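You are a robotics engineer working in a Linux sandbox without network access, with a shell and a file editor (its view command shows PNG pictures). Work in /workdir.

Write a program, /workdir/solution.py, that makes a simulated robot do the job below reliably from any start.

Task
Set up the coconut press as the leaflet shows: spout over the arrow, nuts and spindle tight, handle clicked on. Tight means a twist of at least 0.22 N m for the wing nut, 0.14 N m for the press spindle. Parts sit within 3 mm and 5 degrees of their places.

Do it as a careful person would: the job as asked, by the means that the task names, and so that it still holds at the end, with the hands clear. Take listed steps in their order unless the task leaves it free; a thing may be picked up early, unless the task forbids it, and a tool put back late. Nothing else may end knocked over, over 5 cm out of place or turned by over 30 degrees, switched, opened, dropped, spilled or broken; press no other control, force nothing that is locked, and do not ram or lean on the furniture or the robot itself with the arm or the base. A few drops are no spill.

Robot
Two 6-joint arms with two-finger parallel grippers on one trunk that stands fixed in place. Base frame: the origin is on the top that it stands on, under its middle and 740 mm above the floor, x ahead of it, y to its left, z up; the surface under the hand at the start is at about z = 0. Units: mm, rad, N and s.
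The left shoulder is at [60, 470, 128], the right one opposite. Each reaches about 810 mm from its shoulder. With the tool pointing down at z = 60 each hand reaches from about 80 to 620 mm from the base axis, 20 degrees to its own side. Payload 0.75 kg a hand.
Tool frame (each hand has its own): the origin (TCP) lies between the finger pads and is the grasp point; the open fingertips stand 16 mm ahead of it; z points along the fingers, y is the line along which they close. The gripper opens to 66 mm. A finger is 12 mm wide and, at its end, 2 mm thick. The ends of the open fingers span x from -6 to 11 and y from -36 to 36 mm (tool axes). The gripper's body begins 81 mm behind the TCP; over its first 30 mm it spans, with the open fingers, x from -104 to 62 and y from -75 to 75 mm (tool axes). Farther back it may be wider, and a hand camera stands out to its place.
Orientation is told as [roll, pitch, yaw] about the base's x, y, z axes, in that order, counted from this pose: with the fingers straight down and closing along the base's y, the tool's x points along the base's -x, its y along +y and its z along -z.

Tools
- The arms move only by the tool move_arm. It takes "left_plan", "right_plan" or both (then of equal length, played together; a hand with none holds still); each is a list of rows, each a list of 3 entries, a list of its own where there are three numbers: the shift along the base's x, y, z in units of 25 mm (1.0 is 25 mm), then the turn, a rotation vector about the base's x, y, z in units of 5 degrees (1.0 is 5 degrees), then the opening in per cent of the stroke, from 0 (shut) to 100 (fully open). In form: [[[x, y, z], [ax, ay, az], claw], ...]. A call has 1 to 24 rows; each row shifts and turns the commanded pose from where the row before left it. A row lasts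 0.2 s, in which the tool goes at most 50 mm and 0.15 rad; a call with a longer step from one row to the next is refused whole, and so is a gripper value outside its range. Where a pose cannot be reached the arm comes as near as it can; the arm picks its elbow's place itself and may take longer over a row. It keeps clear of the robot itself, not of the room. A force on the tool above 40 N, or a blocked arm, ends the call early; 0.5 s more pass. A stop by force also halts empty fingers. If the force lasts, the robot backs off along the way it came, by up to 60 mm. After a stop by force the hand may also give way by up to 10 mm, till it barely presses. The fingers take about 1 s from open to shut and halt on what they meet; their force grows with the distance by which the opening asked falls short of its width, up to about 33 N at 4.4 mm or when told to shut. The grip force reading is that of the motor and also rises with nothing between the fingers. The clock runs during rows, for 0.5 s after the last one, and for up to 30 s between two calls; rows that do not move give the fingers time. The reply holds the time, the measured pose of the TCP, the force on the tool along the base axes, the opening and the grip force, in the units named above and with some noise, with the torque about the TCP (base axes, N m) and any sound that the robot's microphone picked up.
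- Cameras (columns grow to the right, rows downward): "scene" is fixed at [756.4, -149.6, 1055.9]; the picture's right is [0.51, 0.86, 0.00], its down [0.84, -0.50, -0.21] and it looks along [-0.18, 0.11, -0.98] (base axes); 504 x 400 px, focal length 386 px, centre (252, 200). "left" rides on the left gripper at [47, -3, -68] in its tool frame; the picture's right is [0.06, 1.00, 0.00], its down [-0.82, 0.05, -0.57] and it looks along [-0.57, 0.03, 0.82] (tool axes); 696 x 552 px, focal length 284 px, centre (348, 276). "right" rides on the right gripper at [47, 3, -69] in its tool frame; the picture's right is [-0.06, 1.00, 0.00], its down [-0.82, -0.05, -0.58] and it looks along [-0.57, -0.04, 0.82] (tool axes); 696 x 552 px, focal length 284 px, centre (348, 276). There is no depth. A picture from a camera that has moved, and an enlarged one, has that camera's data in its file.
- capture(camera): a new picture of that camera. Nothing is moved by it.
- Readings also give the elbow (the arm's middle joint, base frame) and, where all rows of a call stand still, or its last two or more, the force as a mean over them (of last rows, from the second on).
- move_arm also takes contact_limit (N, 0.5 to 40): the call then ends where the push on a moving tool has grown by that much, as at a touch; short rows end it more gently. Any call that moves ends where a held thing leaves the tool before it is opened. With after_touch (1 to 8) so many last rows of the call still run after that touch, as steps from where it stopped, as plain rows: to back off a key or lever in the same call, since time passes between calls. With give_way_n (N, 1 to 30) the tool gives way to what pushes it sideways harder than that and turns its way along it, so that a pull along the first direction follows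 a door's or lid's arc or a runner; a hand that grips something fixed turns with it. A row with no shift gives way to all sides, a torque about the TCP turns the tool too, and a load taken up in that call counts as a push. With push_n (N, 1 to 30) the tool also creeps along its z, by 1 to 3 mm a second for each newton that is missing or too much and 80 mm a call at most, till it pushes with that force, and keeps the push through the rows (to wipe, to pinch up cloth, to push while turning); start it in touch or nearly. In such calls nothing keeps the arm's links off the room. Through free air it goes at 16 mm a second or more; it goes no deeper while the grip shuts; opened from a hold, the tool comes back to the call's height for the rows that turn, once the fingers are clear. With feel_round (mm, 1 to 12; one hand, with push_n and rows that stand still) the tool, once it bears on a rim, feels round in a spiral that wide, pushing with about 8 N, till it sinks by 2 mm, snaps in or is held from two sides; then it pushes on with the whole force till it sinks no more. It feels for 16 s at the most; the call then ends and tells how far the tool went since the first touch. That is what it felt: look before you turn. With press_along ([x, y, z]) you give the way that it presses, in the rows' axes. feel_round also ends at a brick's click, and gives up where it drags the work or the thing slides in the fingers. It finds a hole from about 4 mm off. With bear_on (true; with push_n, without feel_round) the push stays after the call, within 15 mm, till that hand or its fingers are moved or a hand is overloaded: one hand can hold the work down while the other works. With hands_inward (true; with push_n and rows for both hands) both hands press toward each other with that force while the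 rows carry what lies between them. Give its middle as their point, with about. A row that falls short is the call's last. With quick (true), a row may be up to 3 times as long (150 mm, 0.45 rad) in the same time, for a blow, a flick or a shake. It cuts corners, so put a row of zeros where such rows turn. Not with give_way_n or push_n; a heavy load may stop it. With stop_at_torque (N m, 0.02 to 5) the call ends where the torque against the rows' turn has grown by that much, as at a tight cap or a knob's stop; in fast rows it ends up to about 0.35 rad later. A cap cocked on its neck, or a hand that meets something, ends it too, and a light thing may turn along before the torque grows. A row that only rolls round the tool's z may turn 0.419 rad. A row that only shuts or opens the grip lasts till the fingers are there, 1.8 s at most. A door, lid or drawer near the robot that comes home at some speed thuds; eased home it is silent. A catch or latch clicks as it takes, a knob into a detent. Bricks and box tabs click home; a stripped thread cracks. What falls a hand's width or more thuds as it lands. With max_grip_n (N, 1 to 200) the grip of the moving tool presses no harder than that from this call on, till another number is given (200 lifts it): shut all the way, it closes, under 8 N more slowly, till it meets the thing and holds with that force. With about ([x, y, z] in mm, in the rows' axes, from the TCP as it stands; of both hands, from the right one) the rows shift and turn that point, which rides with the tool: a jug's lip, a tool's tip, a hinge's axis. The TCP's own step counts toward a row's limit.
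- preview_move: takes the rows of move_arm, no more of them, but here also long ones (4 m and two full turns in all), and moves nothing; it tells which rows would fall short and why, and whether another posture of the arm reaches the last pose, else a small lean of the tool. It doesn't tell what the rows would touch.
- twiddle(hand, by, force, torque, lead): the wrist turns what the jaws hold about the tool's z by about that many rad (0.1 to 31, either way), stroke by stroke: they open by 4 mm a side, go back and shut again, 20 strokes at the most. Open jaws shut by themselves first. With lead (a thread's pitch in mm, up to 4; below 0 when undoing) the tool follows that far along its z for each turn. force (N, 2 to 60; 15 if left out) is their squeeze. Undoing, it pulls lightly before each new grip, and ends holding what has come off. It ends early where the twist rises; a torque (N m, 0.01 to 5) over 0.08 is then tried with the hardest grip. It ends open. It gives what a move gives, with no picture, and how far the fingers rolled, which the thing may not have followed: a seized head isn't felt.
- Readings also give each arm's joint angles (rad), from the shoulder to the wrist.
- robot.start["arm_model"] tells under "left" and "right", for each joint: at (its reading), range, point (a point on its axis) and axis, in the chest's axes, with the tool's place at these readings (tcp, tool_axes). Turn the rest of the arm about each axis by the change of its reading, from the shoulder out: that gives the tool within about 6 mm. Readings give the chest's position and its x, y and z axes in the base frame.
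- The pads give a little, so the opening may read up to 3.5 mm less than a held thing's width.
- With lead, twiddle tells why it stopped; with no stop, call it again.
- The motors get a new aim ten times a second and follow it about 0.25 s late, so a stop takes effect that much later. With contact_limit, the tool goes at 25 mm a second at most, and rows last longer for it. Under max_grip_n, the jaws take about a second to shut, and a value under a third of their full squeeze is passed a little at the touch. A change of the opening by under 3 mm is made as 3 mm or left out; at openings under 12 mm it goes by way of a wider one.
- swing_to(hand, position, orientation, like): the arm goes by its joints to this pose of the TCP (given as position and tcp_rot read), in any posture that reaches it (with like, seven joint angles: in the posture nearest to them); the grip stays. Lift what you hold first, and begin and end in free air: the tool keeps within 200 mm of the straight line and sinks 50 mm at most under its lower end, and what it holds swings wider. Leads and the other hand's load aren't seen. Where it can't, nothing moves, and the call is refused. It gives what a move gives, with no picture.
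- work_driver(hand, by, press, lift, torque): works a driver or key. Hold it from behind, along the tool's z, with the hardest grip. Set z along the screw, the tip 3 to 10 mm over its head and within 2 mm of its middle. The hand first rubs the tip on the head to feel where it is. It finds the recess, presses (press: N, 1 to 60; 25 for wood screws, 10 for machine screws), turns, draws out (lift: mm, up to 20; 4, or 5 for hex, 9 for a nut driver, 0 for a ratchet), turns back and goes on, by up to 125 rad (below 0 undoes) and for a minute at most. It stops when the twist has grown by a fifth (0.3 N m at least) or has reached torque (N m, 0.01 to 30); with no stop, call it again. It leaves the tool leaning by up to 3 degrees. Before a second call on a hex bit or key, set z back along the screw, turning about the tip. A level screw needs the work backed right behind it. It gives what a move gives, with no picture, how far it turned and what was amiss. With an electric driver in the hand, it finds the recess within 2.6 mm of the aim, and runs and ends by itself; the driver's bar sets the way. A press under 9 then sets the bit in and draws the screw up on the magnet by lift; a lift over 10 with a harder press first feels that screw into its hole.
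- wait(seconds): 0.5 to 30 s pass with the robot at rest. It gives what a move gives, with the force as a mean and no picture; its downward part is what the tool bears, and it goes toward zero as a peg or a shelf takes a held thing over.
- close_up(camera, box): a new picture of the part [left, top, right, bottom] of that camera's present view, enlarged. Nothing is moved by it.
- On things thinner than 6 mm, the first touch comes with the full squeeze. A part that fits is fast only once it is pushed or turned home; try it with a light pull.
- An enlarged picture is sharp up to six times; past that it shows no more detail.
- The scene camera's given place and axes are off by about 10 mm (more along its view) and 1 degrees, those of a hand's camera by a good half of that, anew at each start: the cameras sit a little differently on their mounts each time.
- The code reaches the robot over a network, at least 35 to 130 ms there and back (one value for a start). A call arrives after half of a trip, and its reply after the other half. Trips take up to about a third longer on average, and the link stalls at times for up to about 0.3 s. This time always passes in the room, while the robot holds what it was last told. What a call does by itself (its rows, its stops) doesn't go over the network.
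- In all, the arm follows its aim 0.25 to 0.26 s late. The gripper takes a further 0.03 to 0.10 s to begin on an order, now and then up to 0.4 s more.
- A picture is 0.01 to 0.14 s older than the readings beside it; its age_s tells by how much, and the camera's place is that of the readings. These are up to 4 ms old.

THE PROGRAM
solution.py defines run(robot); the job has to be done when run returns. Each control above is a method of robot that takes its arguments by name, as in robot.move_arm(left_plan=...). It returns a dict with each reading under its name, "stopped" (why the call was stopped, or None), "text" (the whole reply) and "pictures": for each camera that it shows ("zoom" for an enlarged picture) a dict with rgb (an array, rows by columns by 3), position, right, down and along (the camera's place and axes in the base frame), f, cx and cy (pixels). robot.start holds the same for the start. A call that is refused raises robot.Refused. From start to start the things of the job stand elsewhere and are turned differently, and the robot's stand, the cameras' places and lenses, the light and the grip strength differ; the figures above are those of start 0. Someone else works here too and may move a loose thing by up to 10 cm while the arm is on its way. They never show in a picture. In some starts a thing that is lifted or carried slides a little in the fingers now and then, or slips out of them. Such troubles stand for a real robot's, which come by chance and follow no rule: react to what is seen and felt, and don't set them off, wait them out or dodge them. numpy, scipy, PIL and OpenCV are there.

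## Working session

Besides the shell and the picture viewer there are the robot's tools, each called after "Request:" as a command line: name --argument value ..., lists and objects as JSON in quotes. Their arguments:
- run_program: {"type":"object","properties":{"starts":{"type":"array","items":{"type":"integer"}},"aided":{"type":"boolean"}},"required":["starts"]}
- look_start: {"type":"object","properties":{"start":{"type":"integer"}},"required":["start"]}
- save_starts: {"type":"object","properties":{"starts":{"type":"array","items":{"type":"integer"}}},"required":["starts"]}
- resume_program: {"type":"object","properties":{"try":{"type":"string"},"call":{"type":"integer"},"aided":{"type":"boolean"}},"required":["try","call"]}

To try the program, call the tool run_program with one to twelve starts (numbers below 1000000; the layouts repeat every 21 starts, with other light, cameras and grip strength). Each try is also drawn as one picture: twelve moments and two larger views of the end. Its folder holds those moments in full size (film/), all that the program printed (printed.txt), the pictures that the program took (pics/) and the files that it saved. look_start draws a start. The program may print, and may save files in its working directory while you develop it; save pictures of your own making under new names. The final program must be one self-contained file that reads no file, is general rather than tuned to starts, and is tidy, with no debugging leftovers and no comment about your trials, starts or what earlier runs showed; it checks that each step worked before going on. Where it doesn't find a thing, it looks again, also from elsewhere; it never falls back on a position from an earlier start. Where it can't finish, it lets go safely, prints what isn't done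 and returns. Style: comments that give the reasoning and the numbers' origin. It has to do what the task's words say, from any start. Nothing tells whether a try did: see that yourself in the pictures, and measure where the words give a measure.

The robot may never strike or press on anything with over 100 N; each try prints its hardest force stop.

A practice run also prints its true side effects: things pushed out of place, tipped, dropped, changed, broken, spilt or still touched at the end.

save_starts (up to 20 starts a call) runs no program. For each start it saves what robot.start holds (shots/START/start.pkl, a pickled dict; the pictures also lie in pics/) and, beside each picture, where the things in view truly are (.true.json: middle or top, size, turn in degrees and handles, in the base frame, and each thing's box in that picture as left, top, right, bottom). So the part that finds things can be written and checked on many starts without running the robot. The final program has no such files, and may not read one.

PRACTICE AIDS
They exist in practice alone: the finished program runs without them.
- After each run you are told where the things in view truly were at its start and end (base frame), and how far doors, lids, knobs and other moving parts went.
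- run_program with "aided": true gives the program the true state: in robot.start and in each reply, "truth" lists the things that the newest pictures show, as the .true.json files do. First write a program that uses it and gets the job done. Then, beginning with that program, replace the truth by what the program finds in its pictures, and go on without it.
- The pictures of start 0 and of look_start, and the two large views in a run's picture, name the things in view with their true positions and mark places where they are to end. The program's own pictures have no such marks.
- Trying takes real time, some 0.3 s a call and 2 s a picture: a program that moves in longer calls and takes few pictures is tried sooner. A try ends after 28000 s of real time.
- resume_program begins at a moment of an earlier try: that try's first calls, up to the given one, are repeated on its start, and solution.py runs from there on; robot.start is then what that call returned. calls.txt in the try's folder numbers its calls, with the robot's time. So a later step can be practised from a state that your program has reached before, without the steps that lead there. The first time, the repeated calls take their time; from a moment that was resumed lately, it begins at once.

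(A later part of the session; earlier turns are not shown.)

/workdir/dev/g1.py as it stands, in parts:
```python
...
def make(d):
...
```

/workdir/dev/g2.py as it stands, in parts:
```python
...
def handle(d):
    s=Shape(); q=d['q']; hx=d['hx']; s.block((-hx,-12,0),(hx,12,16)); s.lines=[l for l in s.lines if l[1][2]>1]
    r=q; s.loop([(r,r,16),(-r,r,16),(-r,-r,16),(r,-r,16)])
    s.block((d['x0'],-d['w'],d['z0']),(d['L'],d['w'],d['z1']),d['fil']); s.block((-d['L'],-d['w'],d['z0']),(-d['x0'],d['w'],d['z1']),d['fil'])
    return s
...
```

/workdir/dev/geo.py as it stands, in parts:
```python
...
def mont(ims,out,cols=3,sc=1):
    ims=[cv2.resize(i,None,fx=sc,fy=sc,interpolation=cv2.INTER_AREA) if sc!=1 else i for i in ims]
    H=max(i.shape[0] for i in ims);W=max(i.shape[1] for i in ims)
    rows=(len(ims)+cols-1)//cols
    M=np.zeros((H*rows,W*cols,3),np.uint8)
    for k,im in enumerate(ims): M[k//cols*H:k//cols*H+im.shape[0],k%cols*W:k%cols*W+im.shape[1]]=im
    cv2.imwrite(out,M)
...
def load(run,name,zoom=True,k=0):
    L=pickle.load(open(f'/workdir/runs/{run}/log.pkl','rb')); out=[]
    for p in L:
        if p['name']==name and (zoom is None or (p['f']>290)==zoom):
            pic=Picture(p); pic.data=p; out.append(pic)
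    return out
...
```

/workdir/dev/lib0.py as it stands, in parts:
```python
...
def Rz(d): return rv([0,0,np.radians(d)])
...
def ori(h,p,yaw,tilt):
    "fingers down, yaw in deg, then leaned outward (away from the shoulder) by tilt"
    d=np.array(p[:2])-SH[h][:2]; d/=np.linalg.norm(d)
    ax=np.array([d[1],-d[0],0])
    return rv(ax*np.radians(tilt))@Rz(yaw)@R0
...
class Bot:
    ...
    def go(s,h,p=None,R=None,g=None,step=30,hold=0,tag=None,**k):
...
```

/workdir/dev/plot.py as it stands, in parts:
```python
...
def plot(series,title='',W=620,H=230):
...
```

View /workdir/tmp/a.png

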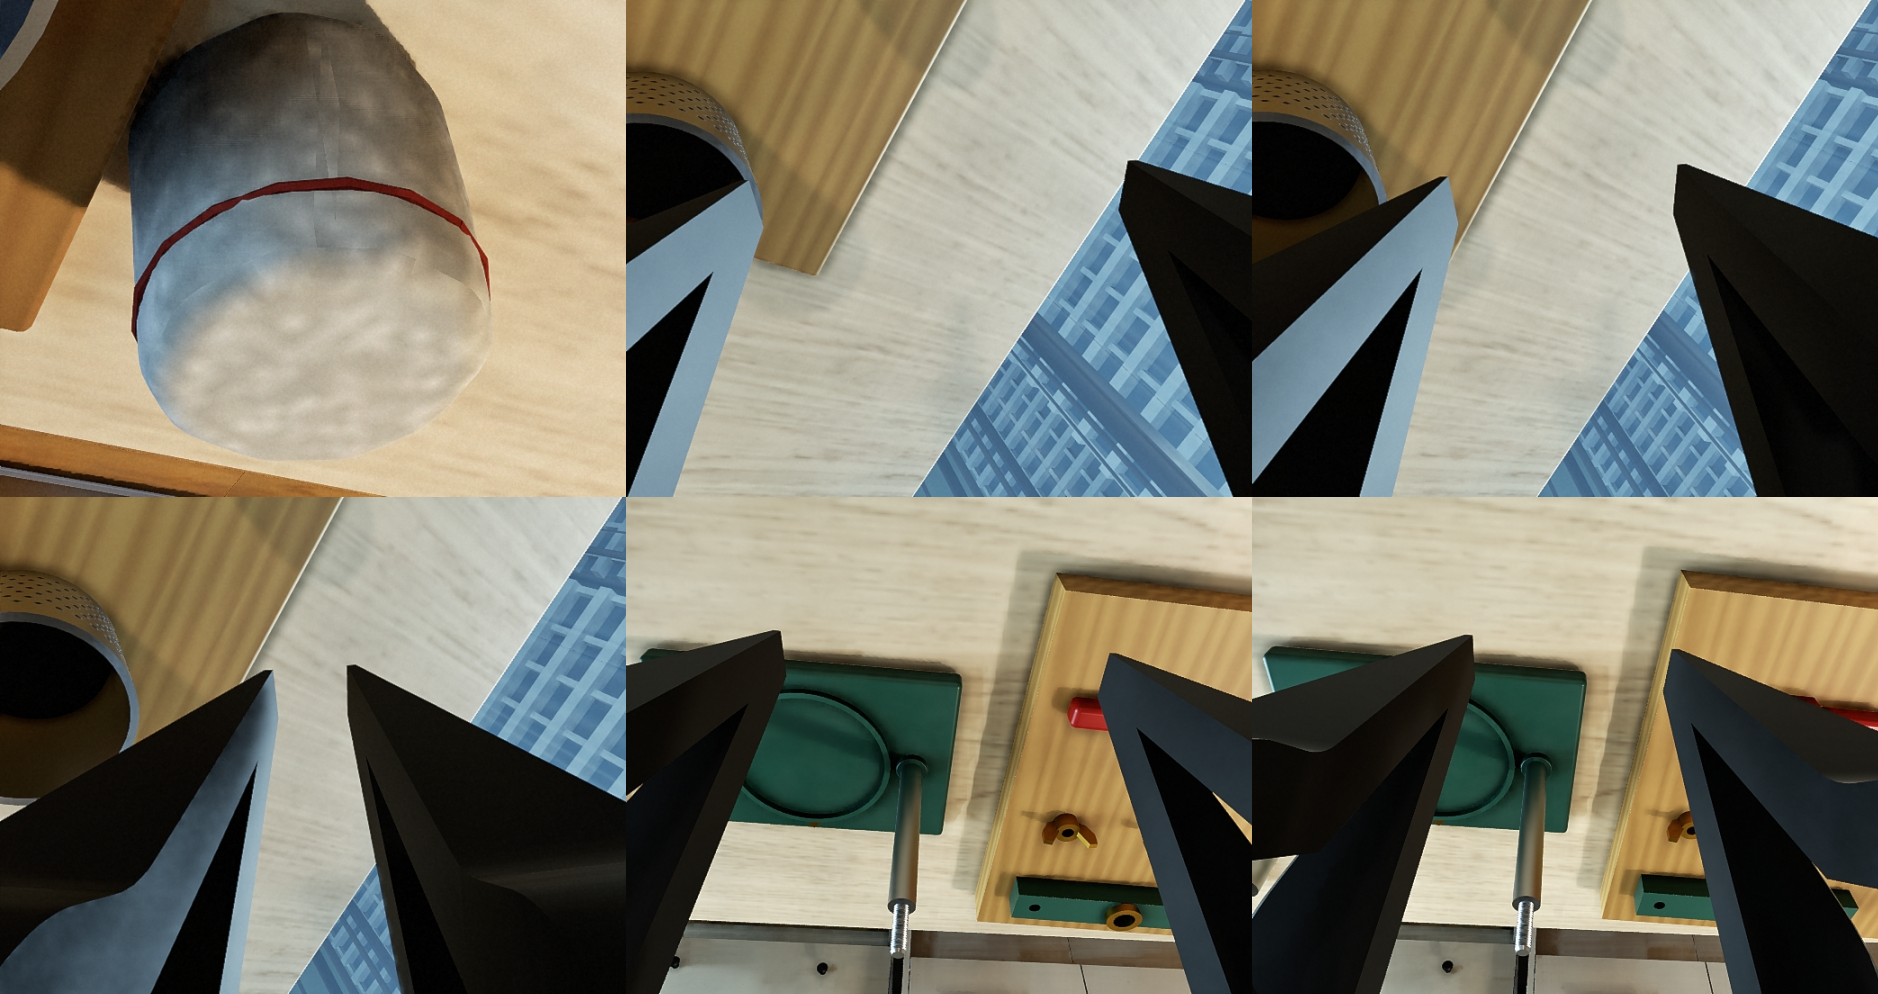

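View /workdir/tmp/b.png

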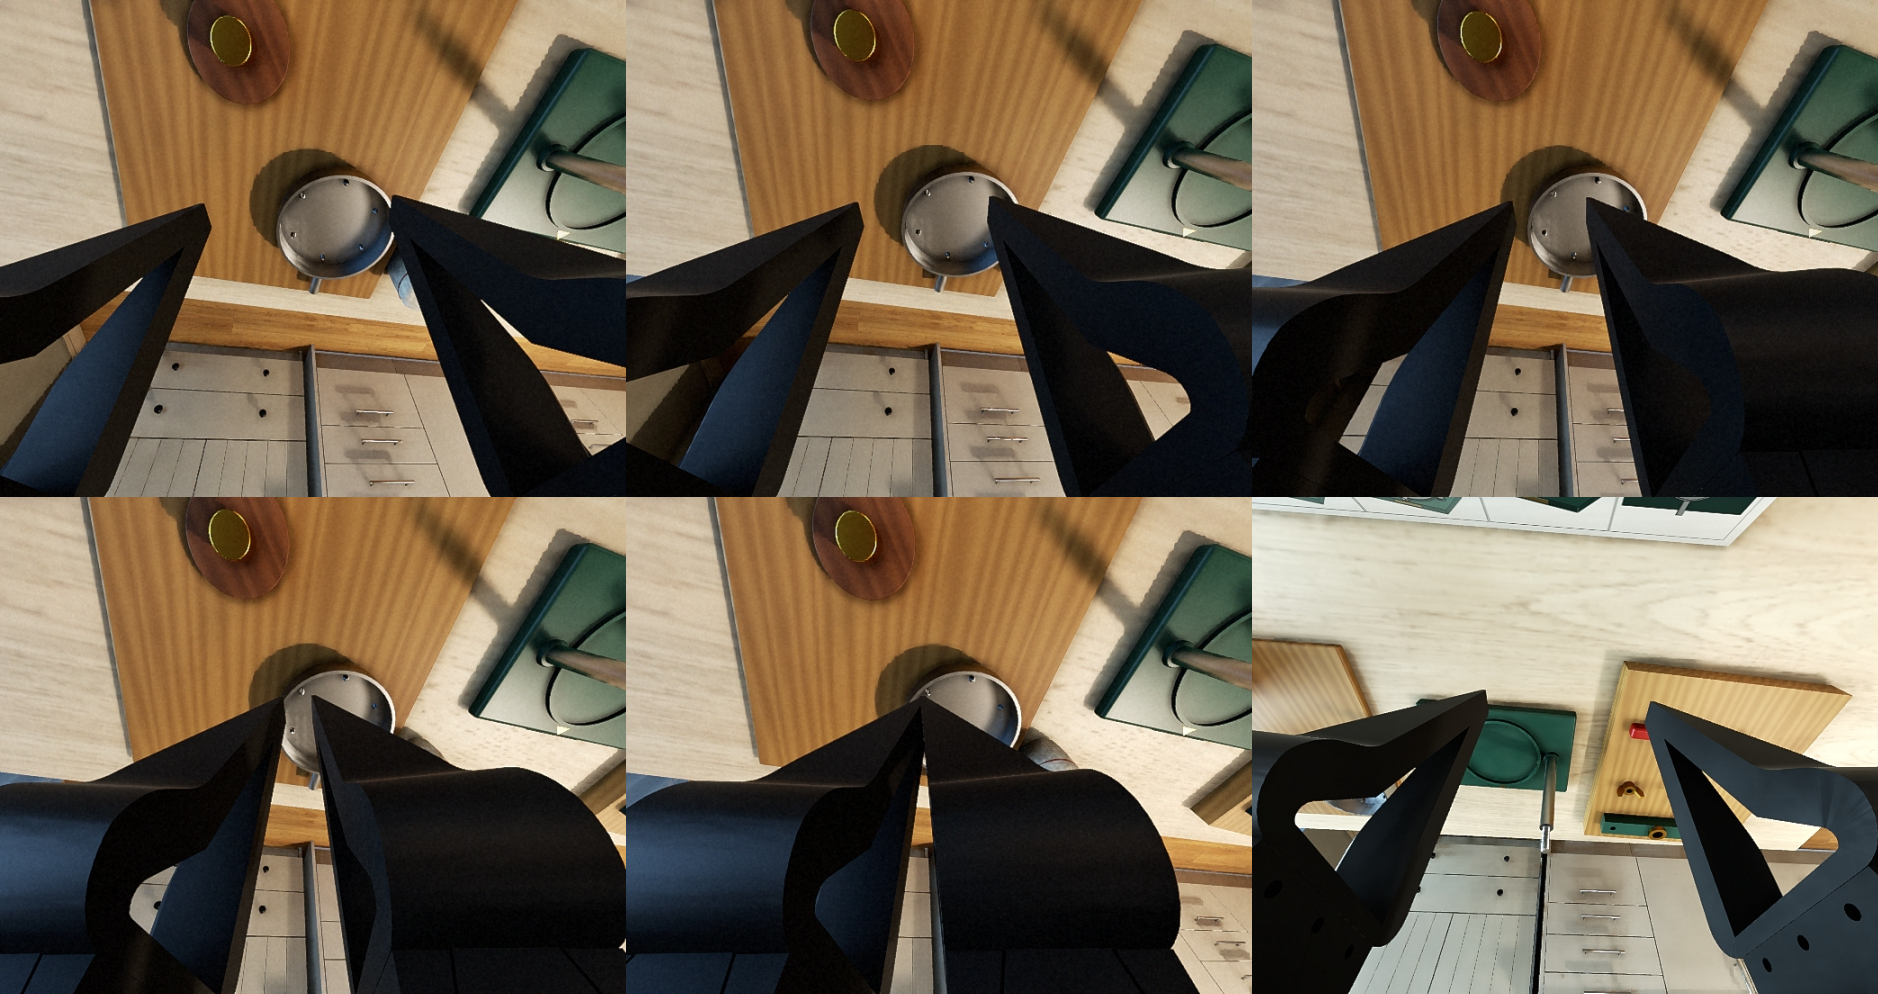

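```bash
cd /workdir
cd dev && cat plot.py && python -c "
import pickle,numpy as np
np.set_printoptions(precision=1,suppress=True,linewidth=200)
o=pickle.load(open('../runs/009_start0/fr.pkl','rb'))
J=[0,1,3,4,5,6]
q0=o[0][1]
for i in list(range(0,44))+list(range(160,200)):
    qc,qa,tau,p,r=o[i]; print(i,((qc-q0)[J]*1000),((qa-q0)[J]*1000),np.round(tau*10,1))
"; sed -n 1,12p ../runs/009_start0/calls.txt | cut -c1-300
```

```text
import numpy as np,cv2
COL=[(255,0,0),(0,0,255),(0,150,0),(0,150,200),(200,0,200),(100,100,100)]
def plot(series,title='',W=620,H=230):
    im=np.full((H,W,3),255,np.uint8); lo=min(np.min(s) for s in series); hi=max(np.max(s) for s in series)+1e-9
    n=max(len(s) for s in series)
    f=lambda i,v:(int(45+i*(W-50)/max(n-1,1)),int(H-10-(v-lo)/(hi-lo)*(H-30)))
    for v in np.linspace(lo,hi,5): cv2.line(im,f(0,v),f(n-1,v),(220,220,220)); cv2.putText(im,f'{v:.3g}',(0,f(0,v)[1]),0,0.35,(0,0,0))
    for s,c in zip(series,COL):
        pts=[f(i,v) for i,v in enumerate(s)]; cv2.polylines(im,[np.array(pts)],False,c)
        for p in pts: cv2.circle(im,p,2,c,-1)
    cv2.putText(im,title,(60,12),0,0.45,(0,0,0)); return im
0 [3. 0. 0. 2. 0. 0.] [0. 0. 0. 0. 0. 0.] [-0.2  7.9 19.  -0.5 11.4 -0.1]
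1 [7. 0. 0. 2. 0. 0.] [ 2.  0. -2.  3. -2. -3.] [ 0.1  4.7 11.8 -0.2  7.6  0.1]
2 [11.  0.  0.  2.  0.  0.] [ 6.  0. -2.  3. -2. -3.] [-1.1  2.4 13.3 -0.7 10.2  0.2]
3 [15.  0.  0.  2.  0.  0.] [ 9.  0. -2.  3.  0. -3.] [-1.1  1.6  9.6 -0.9  7.2  0.1]
4 [19.  0.  0.  2.  0.  0.] [14.  0. -2.  2.  0. -3.] [-3.6 -1.6  7.7 -1.8  7.5  0.1]
5 [23.  0.  0.  2.  0.  0.] [18.  0. -2.  2. -2. -3.] [-4.   4.1 11.5 -1.9  7.7 -0.1]
6 [27.  0.  0.  2.  0.  0.] [ 23.   7. -13.   2.   7.  -3.] [-0.6  2.   7.2 -0.7  5.4  0. ]
7 [31.  0.  0.  2.  0.  0.] [ 26.   7. -13.   2.   3.  -3.] [0.6 2.9 5.8 0.2 3.6 0.2]
8 [27.  0.  0.  2.  0.  0.] [ 28.   7. -13.  -2.   2.  -3.] [ 0.4 -4.  -2.4  0.6  0.6  0.3]
9 [23.  0.  0.  2.  0.  0.] [ 28.   7. -11.   2.   5.  -3.] [-0.7  1.7  9.6 -0.4  7.   0.4]
10 [19.  0.  0.  2.  0.  0.] [ 26.   7. -11.   3.   5.  -7.] [2.9 0.9 5.3 1.5 4.  0.8]
11 [15.  0.  0.  2.  0.  0.] [ 25.   7. -13.  -2.   3.  -7.] [-0.3  0.2  0.8  0.   0.8  0. ]
12 [11.  0.  0.  2.  0.  0.] [ 19.   7. -13.   2.  -2.  -7.] [ 2.6 -2.4 -5.4  1.1 -3.2  0.2]
13 [7. 0. 0. 2. 0. 0.] [ 13.   7. -11.   5.   2.  -7.] [ 2.5 -2.7  2.8  0.8  3.9  0.1]
14 [3. 0. 0. 2. 0. 0.] [ 13.   7. -11.   2.  -2.  -7.] [ 2.  -1.2 -4.8  1.1 -3.2 -0.1]
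15 [-1.  0.  0.  2.  0.  0.] [  7.   7. -11.   2.  -2.  -7.] [ 0.6  0.8 -0.7  0.7 -1.4  0.5]
16 [-5.  0.  0.  2.  0.  0.] [  4.   5. -13.   0.   7.  -7.] [ 3.9  4.3 12.3  2.2  8.   0.1]
17 [-9.  0.  0.  2.  0.  0.] [ -3.   5. -13.   2.   5.  -7.] [3.3 2.4 7.7 1.4 5.  0.3]
18 [-13.   0.   0.   2.   0.   0.] [ -3.   5. -13.   0.   2.  -7.] [ 3.1 -3.4  2.1  1.2  3.8 -0.6]
19 [-17.   0.   0.   2.   0.   0.] [ -8.   5. -13.   0.   2.  -7.] [ 0.6 -0.2  2.3  0.2  1.8  0.1]
20 [-21.   0.   0.   2.   0.   0.] [-14.   5. -13.   3.   7.  -8.] [1.1 1.9 8.  0.4 6.  0. ]
21 [-25.   0.   0.   2.   0.   0.] [-14.   5. -13.   0.   3.  -8.] [0.  1.9 5.3 0.1 2.8 0.1]
22 [-29.   0.   0.   2.   0.   0.] [-19.   5. -13.   0.   3.  -8.] [-0.9  1.8  3.7 -0.3  2.3  0.2]
23 [-33.   0.   0.   2.   0.   0.] [-28.   5. -11.   3.   2.  -8.] [ 2.8  5.3 10.1  1.2  5.3  0.1]
24 [-29.   0.   0.   2.   0.   0.] [-28.   5. -11.   2.   7.  -7.] [ 4.1  4.6 11.3  1.7  6.8 -0.5]
25 [-25.   0.   0.   2.   0.   0.] [-28.   5. -11.   2.   7.  -5.] [ 3.3  2.6  9.2  1.7  6.3 -0.2]
26 [-21.   0.   0.   2.   0.   0.] [-24.   5. -13.   2.   3.  -5.] [ 4.7 -2.1 -1.4  1.8  0.1 -0.1]
27 [-17.   0.   0.   2.   0.   0.] [-22.   5. -13.   2.   3.  -5.] [ 0.7 -2.4 -1.2  0.1  0.6  0.2]
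28 [-13.   0.   0.   2.   0.   0.] [-17.   5. -13.   2.   2.  -5.] [ 0.7 -0.2 -2.3  0.4 -1.5 -0.4]
29 [-9.  0.  0.  2.  0.  0.] [-15.   5. -13.   3.   0.  -5.] [-3.2 -2.1 -2.1 -1.6 -1.   0.3]
30 [-5.  0.  0.  2.  0.  0.] [ -8.   7. -14.   2.   9.  -7.] [ 2.9  5.4 10.6  1.5  6.1  0.2]
31 [-1.  0.  0.  2.  0.  0.] [ -5.   7. -14.   0.   7.  -7.] [ 1.7  2.2  4.1  0.9  2.4 -0.3]
32 [3. 0. 0. 2. 0. 0.] [ -3.   8. -14.   3.   2.  -7.] [-1.6 -1.4 -3.7 -0.6 -2.1 -0.1]
33 [7. 0. 0. 2. 0. 0.] [  0.   7. -14.   2.   3.  -7.] [-1.4 -3.4  3.7 -0.6  4.6 -0.1]
34 [11.  0.  0.  2.  0.  0.] [  7.   8. -16.   3.   5.  -7.] [ 1.4 -2.  -1.4  0.9  0.1  0.2]
35 [15.  0.  0.  2.  0.  0.] [  7.   8. -16.   3.   3.  -5.] [ 1.1 -2.8 -2.3  0.3 -0.3  0.3]
36 [11.  0.  0.  2.  0.  0.] [  7.   8. -16.   3.   3.  -7.] [-3.5  0.4 -2.  -1.6 -1.8  0.1]
37 [7. 0. 0. 2. 0. 0.] [  6.   8. -14.   3.   3.  -7.] [3.7 0.7 4.4 1.7 3.1 0.5]
38 [3. 0. 0. 2. 0. 0.] [  6.   8. -14.   3.   3.  -8.] [ 0.2  1.2  1.9 -0.3  0.7  0.7]
39 [-1.  0.  0.  2.  0.  0.] [  6.   8. -14.   2.  10.  -8.] [ 3.   6.1 17.4  1.4 11.1  0.1]
40 [-1.  4.  0.  2.  0.  0.] [  6.   8. -16.   2.   9.  -8.] [ 2.  -1.3  4.6  0.8  4.9 -0.5]
41 [-1.  8.  0.  2.  0.  0.] [  6.   8. -16.   2.   3.  -8.] [ 0.4 -2.4 -0.1  0.3  1.5  0.1]
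42 [-1. 12.  0.  2.  0.  0.] [  6.  15. -14.   2.   5.  -8.] [ 2.8  2.5  9.7  1.   6.7 -0.5]
43 [-1. 16.  0.  2.  0.  0.] [  6.  15. -14.   2.   2.  -8.] [ 0.1 -2.8 -2.   0.1  0.1 -0.1]
160 [-1.  0.  0.  2.  4.  0.] [  4.  17. -16.   5.   7.  -8.] [ 1.8 -0.5 -2.   0.7 -1.4 -0.4]
161 [-1.  0.  0.  2.  8.  0.] [  4.  17. -16.   3.  10.  -7.] [ 1.8  6.4  3.   0.8 -1.2 -0.4]
162 [-1.  0.  0.  2. 12.  0.] [  4.  17. -16.   2.  12.  -7.] [-0.5 -2.7 -7.6  0.1 -4.8 -0.3]
163 [-1.  0.  0.  2. 16.  0.] [  4.  17. -16.   0.  16.  -7.] [ 1.3  0.1 -5.5  0.6 -5.1  0.1]
164 [-1.  0.  0.  2. 20.  0.] [  4.  17. -16.   2.  17.  -7.] [ -0.6  -1.4 -12.    0.1  -9.1   0.3]
165 [-1.  0.  0.  2. 24.  0.] [  4.  17. -14.   0.  30.  -7.] [ 2.5  2.2  0.2  1.5 -1.6  0.2]
166 [-1.  0.  0.  2. 28.  0.] [  4.  17. -14.   0.  30.  -7.] [ -0.3  -4.6 -10.    0.1  -5.7  -0. ]
167 [-1.  0.  0.  2. 32.  0.] [  4.  17. -14.   0.  30.  -7.] [ -3.2  -3.2 -14.6  -1.1 -10.2  -0.2]
168 [-1.  0.  0.  2. 28.  0.] [  4.  17. -14.   0.  28.  -7.] [ 0.5 -2.2 -5.3  0.6 -3.   0.5]
169 [-1.  0.  0.  2. 24.  0.] [  4.  17. -13.   0.  30.  -7.] [-0.2  3.8  4.1  0.1  1.2 -0.3]
170 [-1.  0.  0.  2. 20.  0.] [  4.  17. -13.   2.  28.  -7.] [-4.   4.3  4.2 -1.9  1.2  0.3]
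171 [-1.  0.  0.  2. 16.  0.] [  4.  17. -14.   2.  21.  -7.] [-0.1 -0.6 -3.8 -0.2 -2.7  0.1]
172 [-1.  0.  0.  2. 12.  0.] [  4.  17. -14.   2.  17.  -7.] [-2.2  4.8  0.  -0.9 -2.8  0.5]
173 [-1.  0.  0.  2.  8.  0.] [  4.  17. -14.   2.  14.  -7.] [-0.4  3.1  0.6 -0.5 -1.   0.2]
174 [-1.  0.  0.  2.  4.  0.] [  4.  17. -16.   2.  12.  -7.] [ 2.1 -1.9  2.7  0.5  3.4  0.5]
175 [-1.  0.  0.  2.  0.  0.] [  4.  17. -16.   3.   7.  -7.] [1.6 5.4 5.1 0.7 1.5 0.5]
176 [-1.  0.  0.  2. -4.  0.] [  4.  17. -16.   3.   7.  -7.] [-2.   1.8  3.3 -0.8  2.2  0.5]
177 [-1.  0.  0.  2. -8.  0.] [  4.  17. -16.   3.  -5.  -7.] [ -1.5  -1.8 -10.9  -0.5  -8.    0.4]
178 [ -1.   0.   0.   2. -12.   0.] [  4.  17. -16.   3.  -7.  -7.] [ 1.1  0.1 -0.9  0.7 -1.   0.3]
179 [ -1.   0.   0.   2. -16.   0.] [  4.  17. -14.   3.  -5.  -7.] [5.8 4.8 8.  2.8 3.9 0.6]
180 [ -1.   0.   0.   2. -20.   0.] [  4.  17. -16.   3. -18.  -7.] [-1.7 -2.1 -9.8 -0.8 -6.6  0.2]
181 [ -1.   0.   0.   2. -24.   0.] [  4.  17. -16.   3. -19.  -7.] [-0.2  4.7  3.4 -0.1  0.1  0.5]
182 [ -1.   0.   0.   2. -28.   0.] [  4.  17. -16.   3. -18.  -7.] [-1.4  5.  11.3 -0.7  6.8  0.4]
183 [ -1.   0.   0.   2. -32.   0.] [  4.  17. -16.   3. -31.  -7.] [  0.9  -4.  -13.2   0.8  -8.8   0.4]
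184 [ -1.   0.   0.   2. -28.   0.] [  4.  17. -16.   0. -28.  -7.] [ 3.6  3.2 -3.9  1.9 -5.1 -0.1]
185 [ -1.   0.   0.   2. -24.   0.] [  4.  17. -16.   0. -28.  -7.] [  0.8  -8.2 -15.2   0.8  -8.4   0.1]
186 [ -1.   0.   0.   2. -20.   0.] [  4.  17. -16.   3. -18.  -7.] [ 5.2  2.2  0.1  2.  -1.5  0.2]
187 [ -1.   0.   0.   2. -16.   0.] [  4.  17. -16.   2. -14.  -7.] [-0.5  2.9  1.5  0.  -0.6  0.2]
188 [ -1.   0.   0.   2. -12.   0.] [  4.  17. -16.   2. -12.  -7.] [ 5.  -2.3 -8.3  2.6 -5.9  0.2]
189 [-1.  0.  0.  2. -8.  0.] [  4.  17. -14.   0.  -2.  -7.] [ 1.6  0.8 -3.4  0.6 -2.9  0.4]
190 [-1.  0.  0.  2. -4.  0.] [  4.  17. -14.   3.  -4.  -8.] [ 4.2  6.6 -0.5  1.8 -4.3  0.5]
191 [-1.  0.  0.  2.  0.  0.] [  4.  17. -14.   3.  -4.  -8.] [  3.8  -1.5 -11.9   1.4  -9.3   0.1]
192 [-1.  0.  0.  2.  4.  0.] [  4.  17. -13.   0.  -4.  -7.] [ -1.3  -5.1 -16.   -0.5 -11.3   0.1]
193 [-1.  0.  0.  2.  8.  0.] [  4.  17. -11.   3.  10.  -8.] [0.7 4.8 5.  0.2 1.5 0.4]
194 [-1.  0.  0.  2. 12.  0.] [  4.  17. -11.   3.  12.  -8.] [-2.1 -0.   1.1 -1.2  0.8  0.4]
195 [-1.  0.  0.  2. 16.  0.] [  4.  17. -11.   2.  19.  -8.] [-1.4  4.1  5.9 -0.3  2.4  0.1]
196 [-1.  0.  0.  2. 12.  0.] [  4.  17. -20.   2.  24.  -8.] [ 0.4  0.1 -1.   0.4 -0.8 -0. ]
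197 [-1.  0.  0.  2.  8.  0.] [  4.  15. -20.   2.  21.  -8.] [3.7 4.6 9.1 0.9 4.8 0. ]
198 [-1.  0.  0.  2.  4.  0.] [  4.  15. -20.   2.  17.  -8.] [-0.3  3.2  4.2 -0.1  1.9  0.4]
199 [-1.  0.  0.  2.  0.  0.] [  4.  15. -20.   3.  14.  -8.] [5.7 0.2 2.9 2.6 2.7 0.3]
1 2.6 s move_arm
2 3.4 s move_arm
3 4.1 s move_arm
4 4.9 s move_arm
5 5.7 s move_arm
6 6.4 s move_arm
7 7.2 s move_arm
8 8.0 s move_arm
9 8.8 s move_arm
10 9.6 s move_arm
11 10.4 s move_arm
12 11.2 s move_arm
```

```bash
cd /workdir && cat > dev/t6.py <<'E'
import time
def run(robot):
    b=Bot(robot); h='left'
    b.go(h,[400,160,200],ori(h,[400,160],-42,0),hold=3)
    rad=np.array([340,-310,0.]); rad/=np.linalg.norm(rad)
    Z=[[0,0,0],[0,0,0],100]
    def trial(name,make,n=12,**k):
        F=[];Q=[]
        for i in range(n):
            o=robot.move_arm(left_plan=make(i),**k); F.append(np.array(o[h+'_ft_force'])@rad); Q.append(o[h+'_joint angles'])
        Q=np.array(Q)*1000
        print(name,'F',np.round(F,0),'pitch',Q[:,5]-Q[0,5],'elbow',Q[:,3]-Q[0,3],'waist',Q[:,0]-Q[0,0])
    s=lambda i:(-1)**i
    trial('zero',lambda i:[Z])
    trial('tiny',lambda i:[[[0,0,s(i)*.01/25],[0,0,0],100]])
    trial('0.3mm',lambda i:[[[0,0,s(i)*.3/25],[0,0,0],100]])
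    trial('1mm',lambda i:[[[s(i)*.67/25,s(i)*.74/25,0],[0,0,0],100]])
    trial('1mm+zero',lambda i:[[[s(i)*.67/25,s(i)*.74/25,0],[0,0,0],100],Z,Z])
    trial('roll',lambda i:[[[0,0,0],[0,0,s(i)*.2],100]])
    trial('8x.1',lambda i:[[[s(i)*.067/25,s(i)*.074/25,0],[0,0,0],100]]*8)
    trial('contact',lambda i:[[[s(i)*.67/25,s(i)*.74/25,0],[0,0,0],100]],contact_limit=30)
    trial('zero',lambda i:[Z])
    F=[]
    for i in range(8):
        t=time.time(); o=robot.swing_to(hand=h,position=[400,160,200],orientation=[0,0,np.radians(-42)]); print(o['time'],round(time.time()-t,2),o[h+'_position'],o[h+'_joint angles'],round(np.array(o[h+'_ft_force'])@rad,1))
    print(o['text'])
E
cat dev/lib0.py dev/t6.py > solution.py
```

```text
(no output)
```

Request:
run_program --starts '[0]'

```text
start 0: the program ran to its end; ended at 114 s after 117 calls; force stops 0; side effects: none; picture: runs/011_start0/film.png
truly, at the start (base frame, mm): coconut press base middle [500.0, 50.0, 80.0], turned 90.0 degrees; drip pan middle [614.0, -185.0, 23.0], turned 90.0 degrees; pierced basket middle [363.0, -310.0, 40.0], turned 53.0 degrees; grated coconut bundle middle [635.0, -81.0, 28.0], turned 158.0 degrees; pressing plate middle [571.0, -330.0, 28.0], turned -142.0 degrees; cross beam middle [639.0, 299.0, 41.0], turned 84.0 degrees; wing nut middle [553.0, 243.0, 40.0], turned 84.0 degrees; wing nut middle [561.0, 318.0, 40.0], turned 84.0 degrees; press spindle middle [489.0, 396.0, 49.0], turned 84.0 degrees; red press handle middle [457.0, 289.0, 37.0], turned 84.0 degrees; coconut press leaflet middle [186.0, 49.0, 133.0], turned 89.0 degrees; press parts rack middle [542.0, 330.0, 15.0], turned 84.0 degrees; press parts board middle [544.0, -240.0, 5.0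], turned 90.0 degrees
truly, at the end (base frame, mm): coconut press base middle [500.0, 50.0, 80.0], turned 90.0 degrees; drip pan middle [614.0, -185.0, 23.0], turned 90.0 degrees; pierced basket middle [363.0, -310.0, 40.0], turned 53.0 degrees; grated coconut bundle middle [635.0, -81.0, 28.0], turned 158.0 degrees; pressing plate middle [571.0, -330.0, 28.0], turned -142.0 degrees; cross beam middle [639.0, 299.0, 41.0], turned 84.0 degrees; wing nut middle [553.0, 243.0, 40.0], turned 84.0 degrees; wing nut middle [561.0, 318.0, 40.0], turned 84.0 degrees; press spindle middle [489.0, 396.0, 49.0], turned 84.0 degrees; red press handle middle [457.0, 289.0, 37.0], turned 84.0 degrees; coconut press leaflet middle [186.0, 49.0, 133.0], turned 89.0 degrees; press parts rack middle [542.0, 330.0, 15.0], turned 84.0 degrees; press parts board middle [544.0, -240.0, 5.0], turned 90.0 degrees
. 0. 0. 0. 0. 0. 2. 2. 2. 2. 2.] elbow [ 0. -2. -2. -2. -2. -2. -2. -4. -4. -4. -4. -4.] waist [0. 0. 0. 0. 0. 0. 0. 0. 0. 0. 0. 0.]
1mm+zero F [-2. -3. -5. -4. -2. -3. -2. -3. -2. -3.  1.  0.] pitch [ 0.  0. -2. -2. -2. -2. -2. -2. -2. -2. -2. -2.] elbow [0. 0. 0. 0. 0. 0. 0. 0. 0. 0. 0. 0.] waist [0. 0. 0. 0. 0. 0. 0. 0. 0. 0. 0. 0.]
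roll F [ 1.  3.  0. -2.  1.  2.  1. -1.  1. -0.  0.  0.] pitch [ 0. -3. -2.  2. -2. -5. -2. -2. -3. -3.  2.  0.] elbow [0. 0. 0. 0. 0. 4. 4. 4. 4. 4. 4. 4.] waist [0. 0. 0. 0. 0. 0. 0. 0. 0. 0. 0. 0.]
8x.1 F [ 1. -1. -1. -2. -1.  1. -1. -1. -1. -0. -0. -3.] pitch [0. 1. 1. 1. 1. 1. 1. 1. 1. 1. 1. 5.] elbow [0. 0. 0. 0. 0. 0. 0. 0. 0. 0. 0. 0.] waist [0. 0. 0. 0. 0. 0. 0. 0. 0. 0. 0. 0.]
contact F [-0. -2. -2. -1. -1. -2. -3.  2. -0. -1. -1. -0.] pitch [ 0.  0.  0.  0.  0.  0.  0. -2. -2. -2. -2. -2.] elbow [0. 0. 0. 0. 0. 0. 0. 0. 0. 0. 0. 0.] waist [0. 0. 0. 0. 0. 0. 0. 0. 0. 0. 0. 0.]
zero F [ 0. -1. -1.  0. -1. -1. -1. -2. -2. -1. -0. -1.] pitch [0. 0. 0. 0. 0. 0. 0. 0. 0. 0. 0. 0.] elbow [0. 0. 0. 0. 0. 0. 0. 0. 0. 0. 0. 0.] waist [0. 0. 0. 0. 0. 0. 0. 0. 0. 0. 0. 0.]
108.1 0.7 [401.8, 161.4, 195.4] [0.731, 0.363, 0.0, 1.182, 0.005, 1.606, 0.002] -0.0
108.9 0.66 [401.8, 161.5, 195.1] [0.731, 0.363, 0.0, 1.182, 0.005, 1.606, 0.002] -0.5
109.7 0.67 [401.8, 161.5, 195.1] [0.731, 0.363, 0.0, 1.182, 0.005, 1.606, 0.002] -0.1
110.4 0.63 [401.8, 161.5, 195.1] [0.731, 0.363, 0.0, 1.182, 0.005, 1.606, 0.002] -0.5
111.2 0.65 [401.8, 161.5, 195.1] [0.731, 0.363, 0.0, 1.182, 0.005, 1.606, 0.002] -1.3
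112.0 0.65 [401.8, 161.5, 195.1] [0.731, 0.363, 0.0, 1.182, 0.005, 1.606, 0.002] -1.4
112.7 1.18 [401.8, 161.5, 195.1] [0.731, 0.363, 0.0, 1.182, 0.005, 1.606, 0.002] -0.6
113.5 0.69 [401.8, 161.5, 195.1] [0.731, 0.363, 0.0, 1.182, 0.005, 1.606, 0.002] -2.2
time: 113.5
left_position: [401.8, 161.5, 195.1]
left_tcp_rot: [-0.005, 0.009, -0.729]
left_ft_force: [-1.0, 2.1, 0.5]
left_torque: [-0.07, 0.01, -0.02]
left_finger_gap: 65.9
left_finger_force: 0.1
left_joint angles: [0.731, 0.363, 0.0, 1.182, 0.005, 1.606, 0.002]
left_elbow: [181.1, 362.0, 387.0]
right_position: [323.1, -139.2, 219.3]
right_tcp_rot: [-0.018, 0.014, 0.009]
right_ft_force: [0.5, 0.3, 0.3]
right_torque: [-0.06, -0.03, -0.01]
right_finger_gap: 65.9
right_finger_force: 0.1
right_joint angles: [0.899, 0.234, 0.0, 1.295, 0.002, 1.635, 0.89]
right_elbow: [139.0, -370.1, 406.1]
chest position: [0.2, 0.1, 127.9]
chest axes: [[1.0, 0.0, 0.0], [0.0, 1.0, 0.0], [0.0, 0.0, 1.0]]
```

```bash
cd /workdir && head -8 runs/011_start0/printed.txt
```

```text
zero F [-6. -6. -6. -6. -5. -5. -5. -5. -6. -5. -5. -5.] pitch [0. 0. 0. 0. 0. 0. 0. 0. 0. 0. 0. 0.] elbow [0. 0. 0. 0. 0. 0. 0. 0. 0. 0. 0. 0.] waist [0. 0. 0. 0. 0. 0. 0. 0. 0. 0. 0. 0.]
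tiny F [-5. -5. -4. -6. -5. -6. -5. -6. -6. -4. -6. -6.] pitch [0. 0. 0. 0. 0. 0. 0. 0. 0. 0. 0. 0.] elbow [0. 0. 0. 0. 0. 0. 0. 0. 0. 0. 0. 0.] waist [0. 0. 0. 0. 0. 0. 0. 0. 0. 0. 0. 0.]
0.3mm F [-5. -5. -5. -5. -5. -5. -6. -5. -5. -5. -6. -4.] pitch [0. 0. 0. 0. 0. 0. 5. 5. 5. 5. 5. 5.] elbow [ 0.  0.  0. -2. -2. -2. -9. -9. -9. -9. -9. -9.] waist [0. 0. 0. 0. 0. 0. 0. 0. 0. 0. 0. 0.]
1mm F [-6. -5. -3. -3. -2. -2. -5. -2. -2. -4. -3. -4.] pitch [0. 0. 0. 0. 0. 0. 0. 2. 2. 2. 2. 2.] elbow [ 0. -2. -2. -2. -2. -2. -2. -4. -4. -4. -4. -4.] waist [0. 0. 0. 0. 0. 0. 0. 0. 0. 0. 0. 0.]
1mm+zero F [-2. -3. -5. -4. -2. -3. -2. -3. -2. -3.  1.  0.] pitch [ 0.  0. -2. -2. -2. -2. -2. -2. -2. -2. -2. -2.] elbow [0. 0. 0. 0. 0. 0. 0. 0. 0. 0. 0. 0.] waist [0. 0. 0. 0. 0. 0. 0. 0. 0. 0. 0. 0.]
roll F [ 1.  3.  0. -2.  1.  2.  1. -1.  1. -0.  0.  0.] pitch [ 0. -3. -2.  2. -2. -5. -2. -2. -3. -3.  2.  0.] elbow [0. 0. 0. 0. 0. 4. 4. 4. 4. 4. 4. 4.] waist [0. 0. 0. 0. 0. 0. 0. 0. 0. 0. 0. 0.]
8x.1 F [ 1. -1. -1. -2. -1.  1. -1. -1. -1. -0. -0. -3.] pitch [0. 1. 1. 1. 1. 1. 1. 1. 1. 1. 1. 5.] elbow [0. 0. 0. 0. 0. 0. 0. 0. 0. 0. 0. 0.] waist [0. 0. 0. 0. 0. 0. 0. 0. 0. 0. 0. 0.]
contact F [-0. -2. -2. -1. -1. -2. -3.  2. -0. -1. -1. -0.] pitch [ 0.  0.  0.  0.  0.  0.  0. -2. -2. -2. -2. -2.] elbow [0. 0. 0. 0. 0. 0. 0. 0. 0. 0. 0. 0.] waist [0. 0. 0. 0. 0. 0. 0. 0. 0. 0. 0. 0.]
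```

```bash
cd /workdir/dev && python -c "
import pickle,numpy as np,cv2
from plot import plot
from geo import mont
ims=[]
J=[0,1,3,4,5,6]
o=pickle.load(open('../runs/009_start0/fr.pkl','rb'))
q0=o[0][1]
qc=np.array([x[0]-q0 for x in o])[:,J]*1000; qa=np.array([x[1]-q0 for x in o])[:,J]*1000; tau=np.array([x[2] for x in o])
for j in range(6):
    ims.append(plot([qc[:,j],qa[:,j],tau[:,j]*10],f'joint {j} cmd(blue) act(red) tau*10(green)',W=1900,H=200))
mont(ims,'../tmp/a.png',1)
"
```

```text
(no output)
```

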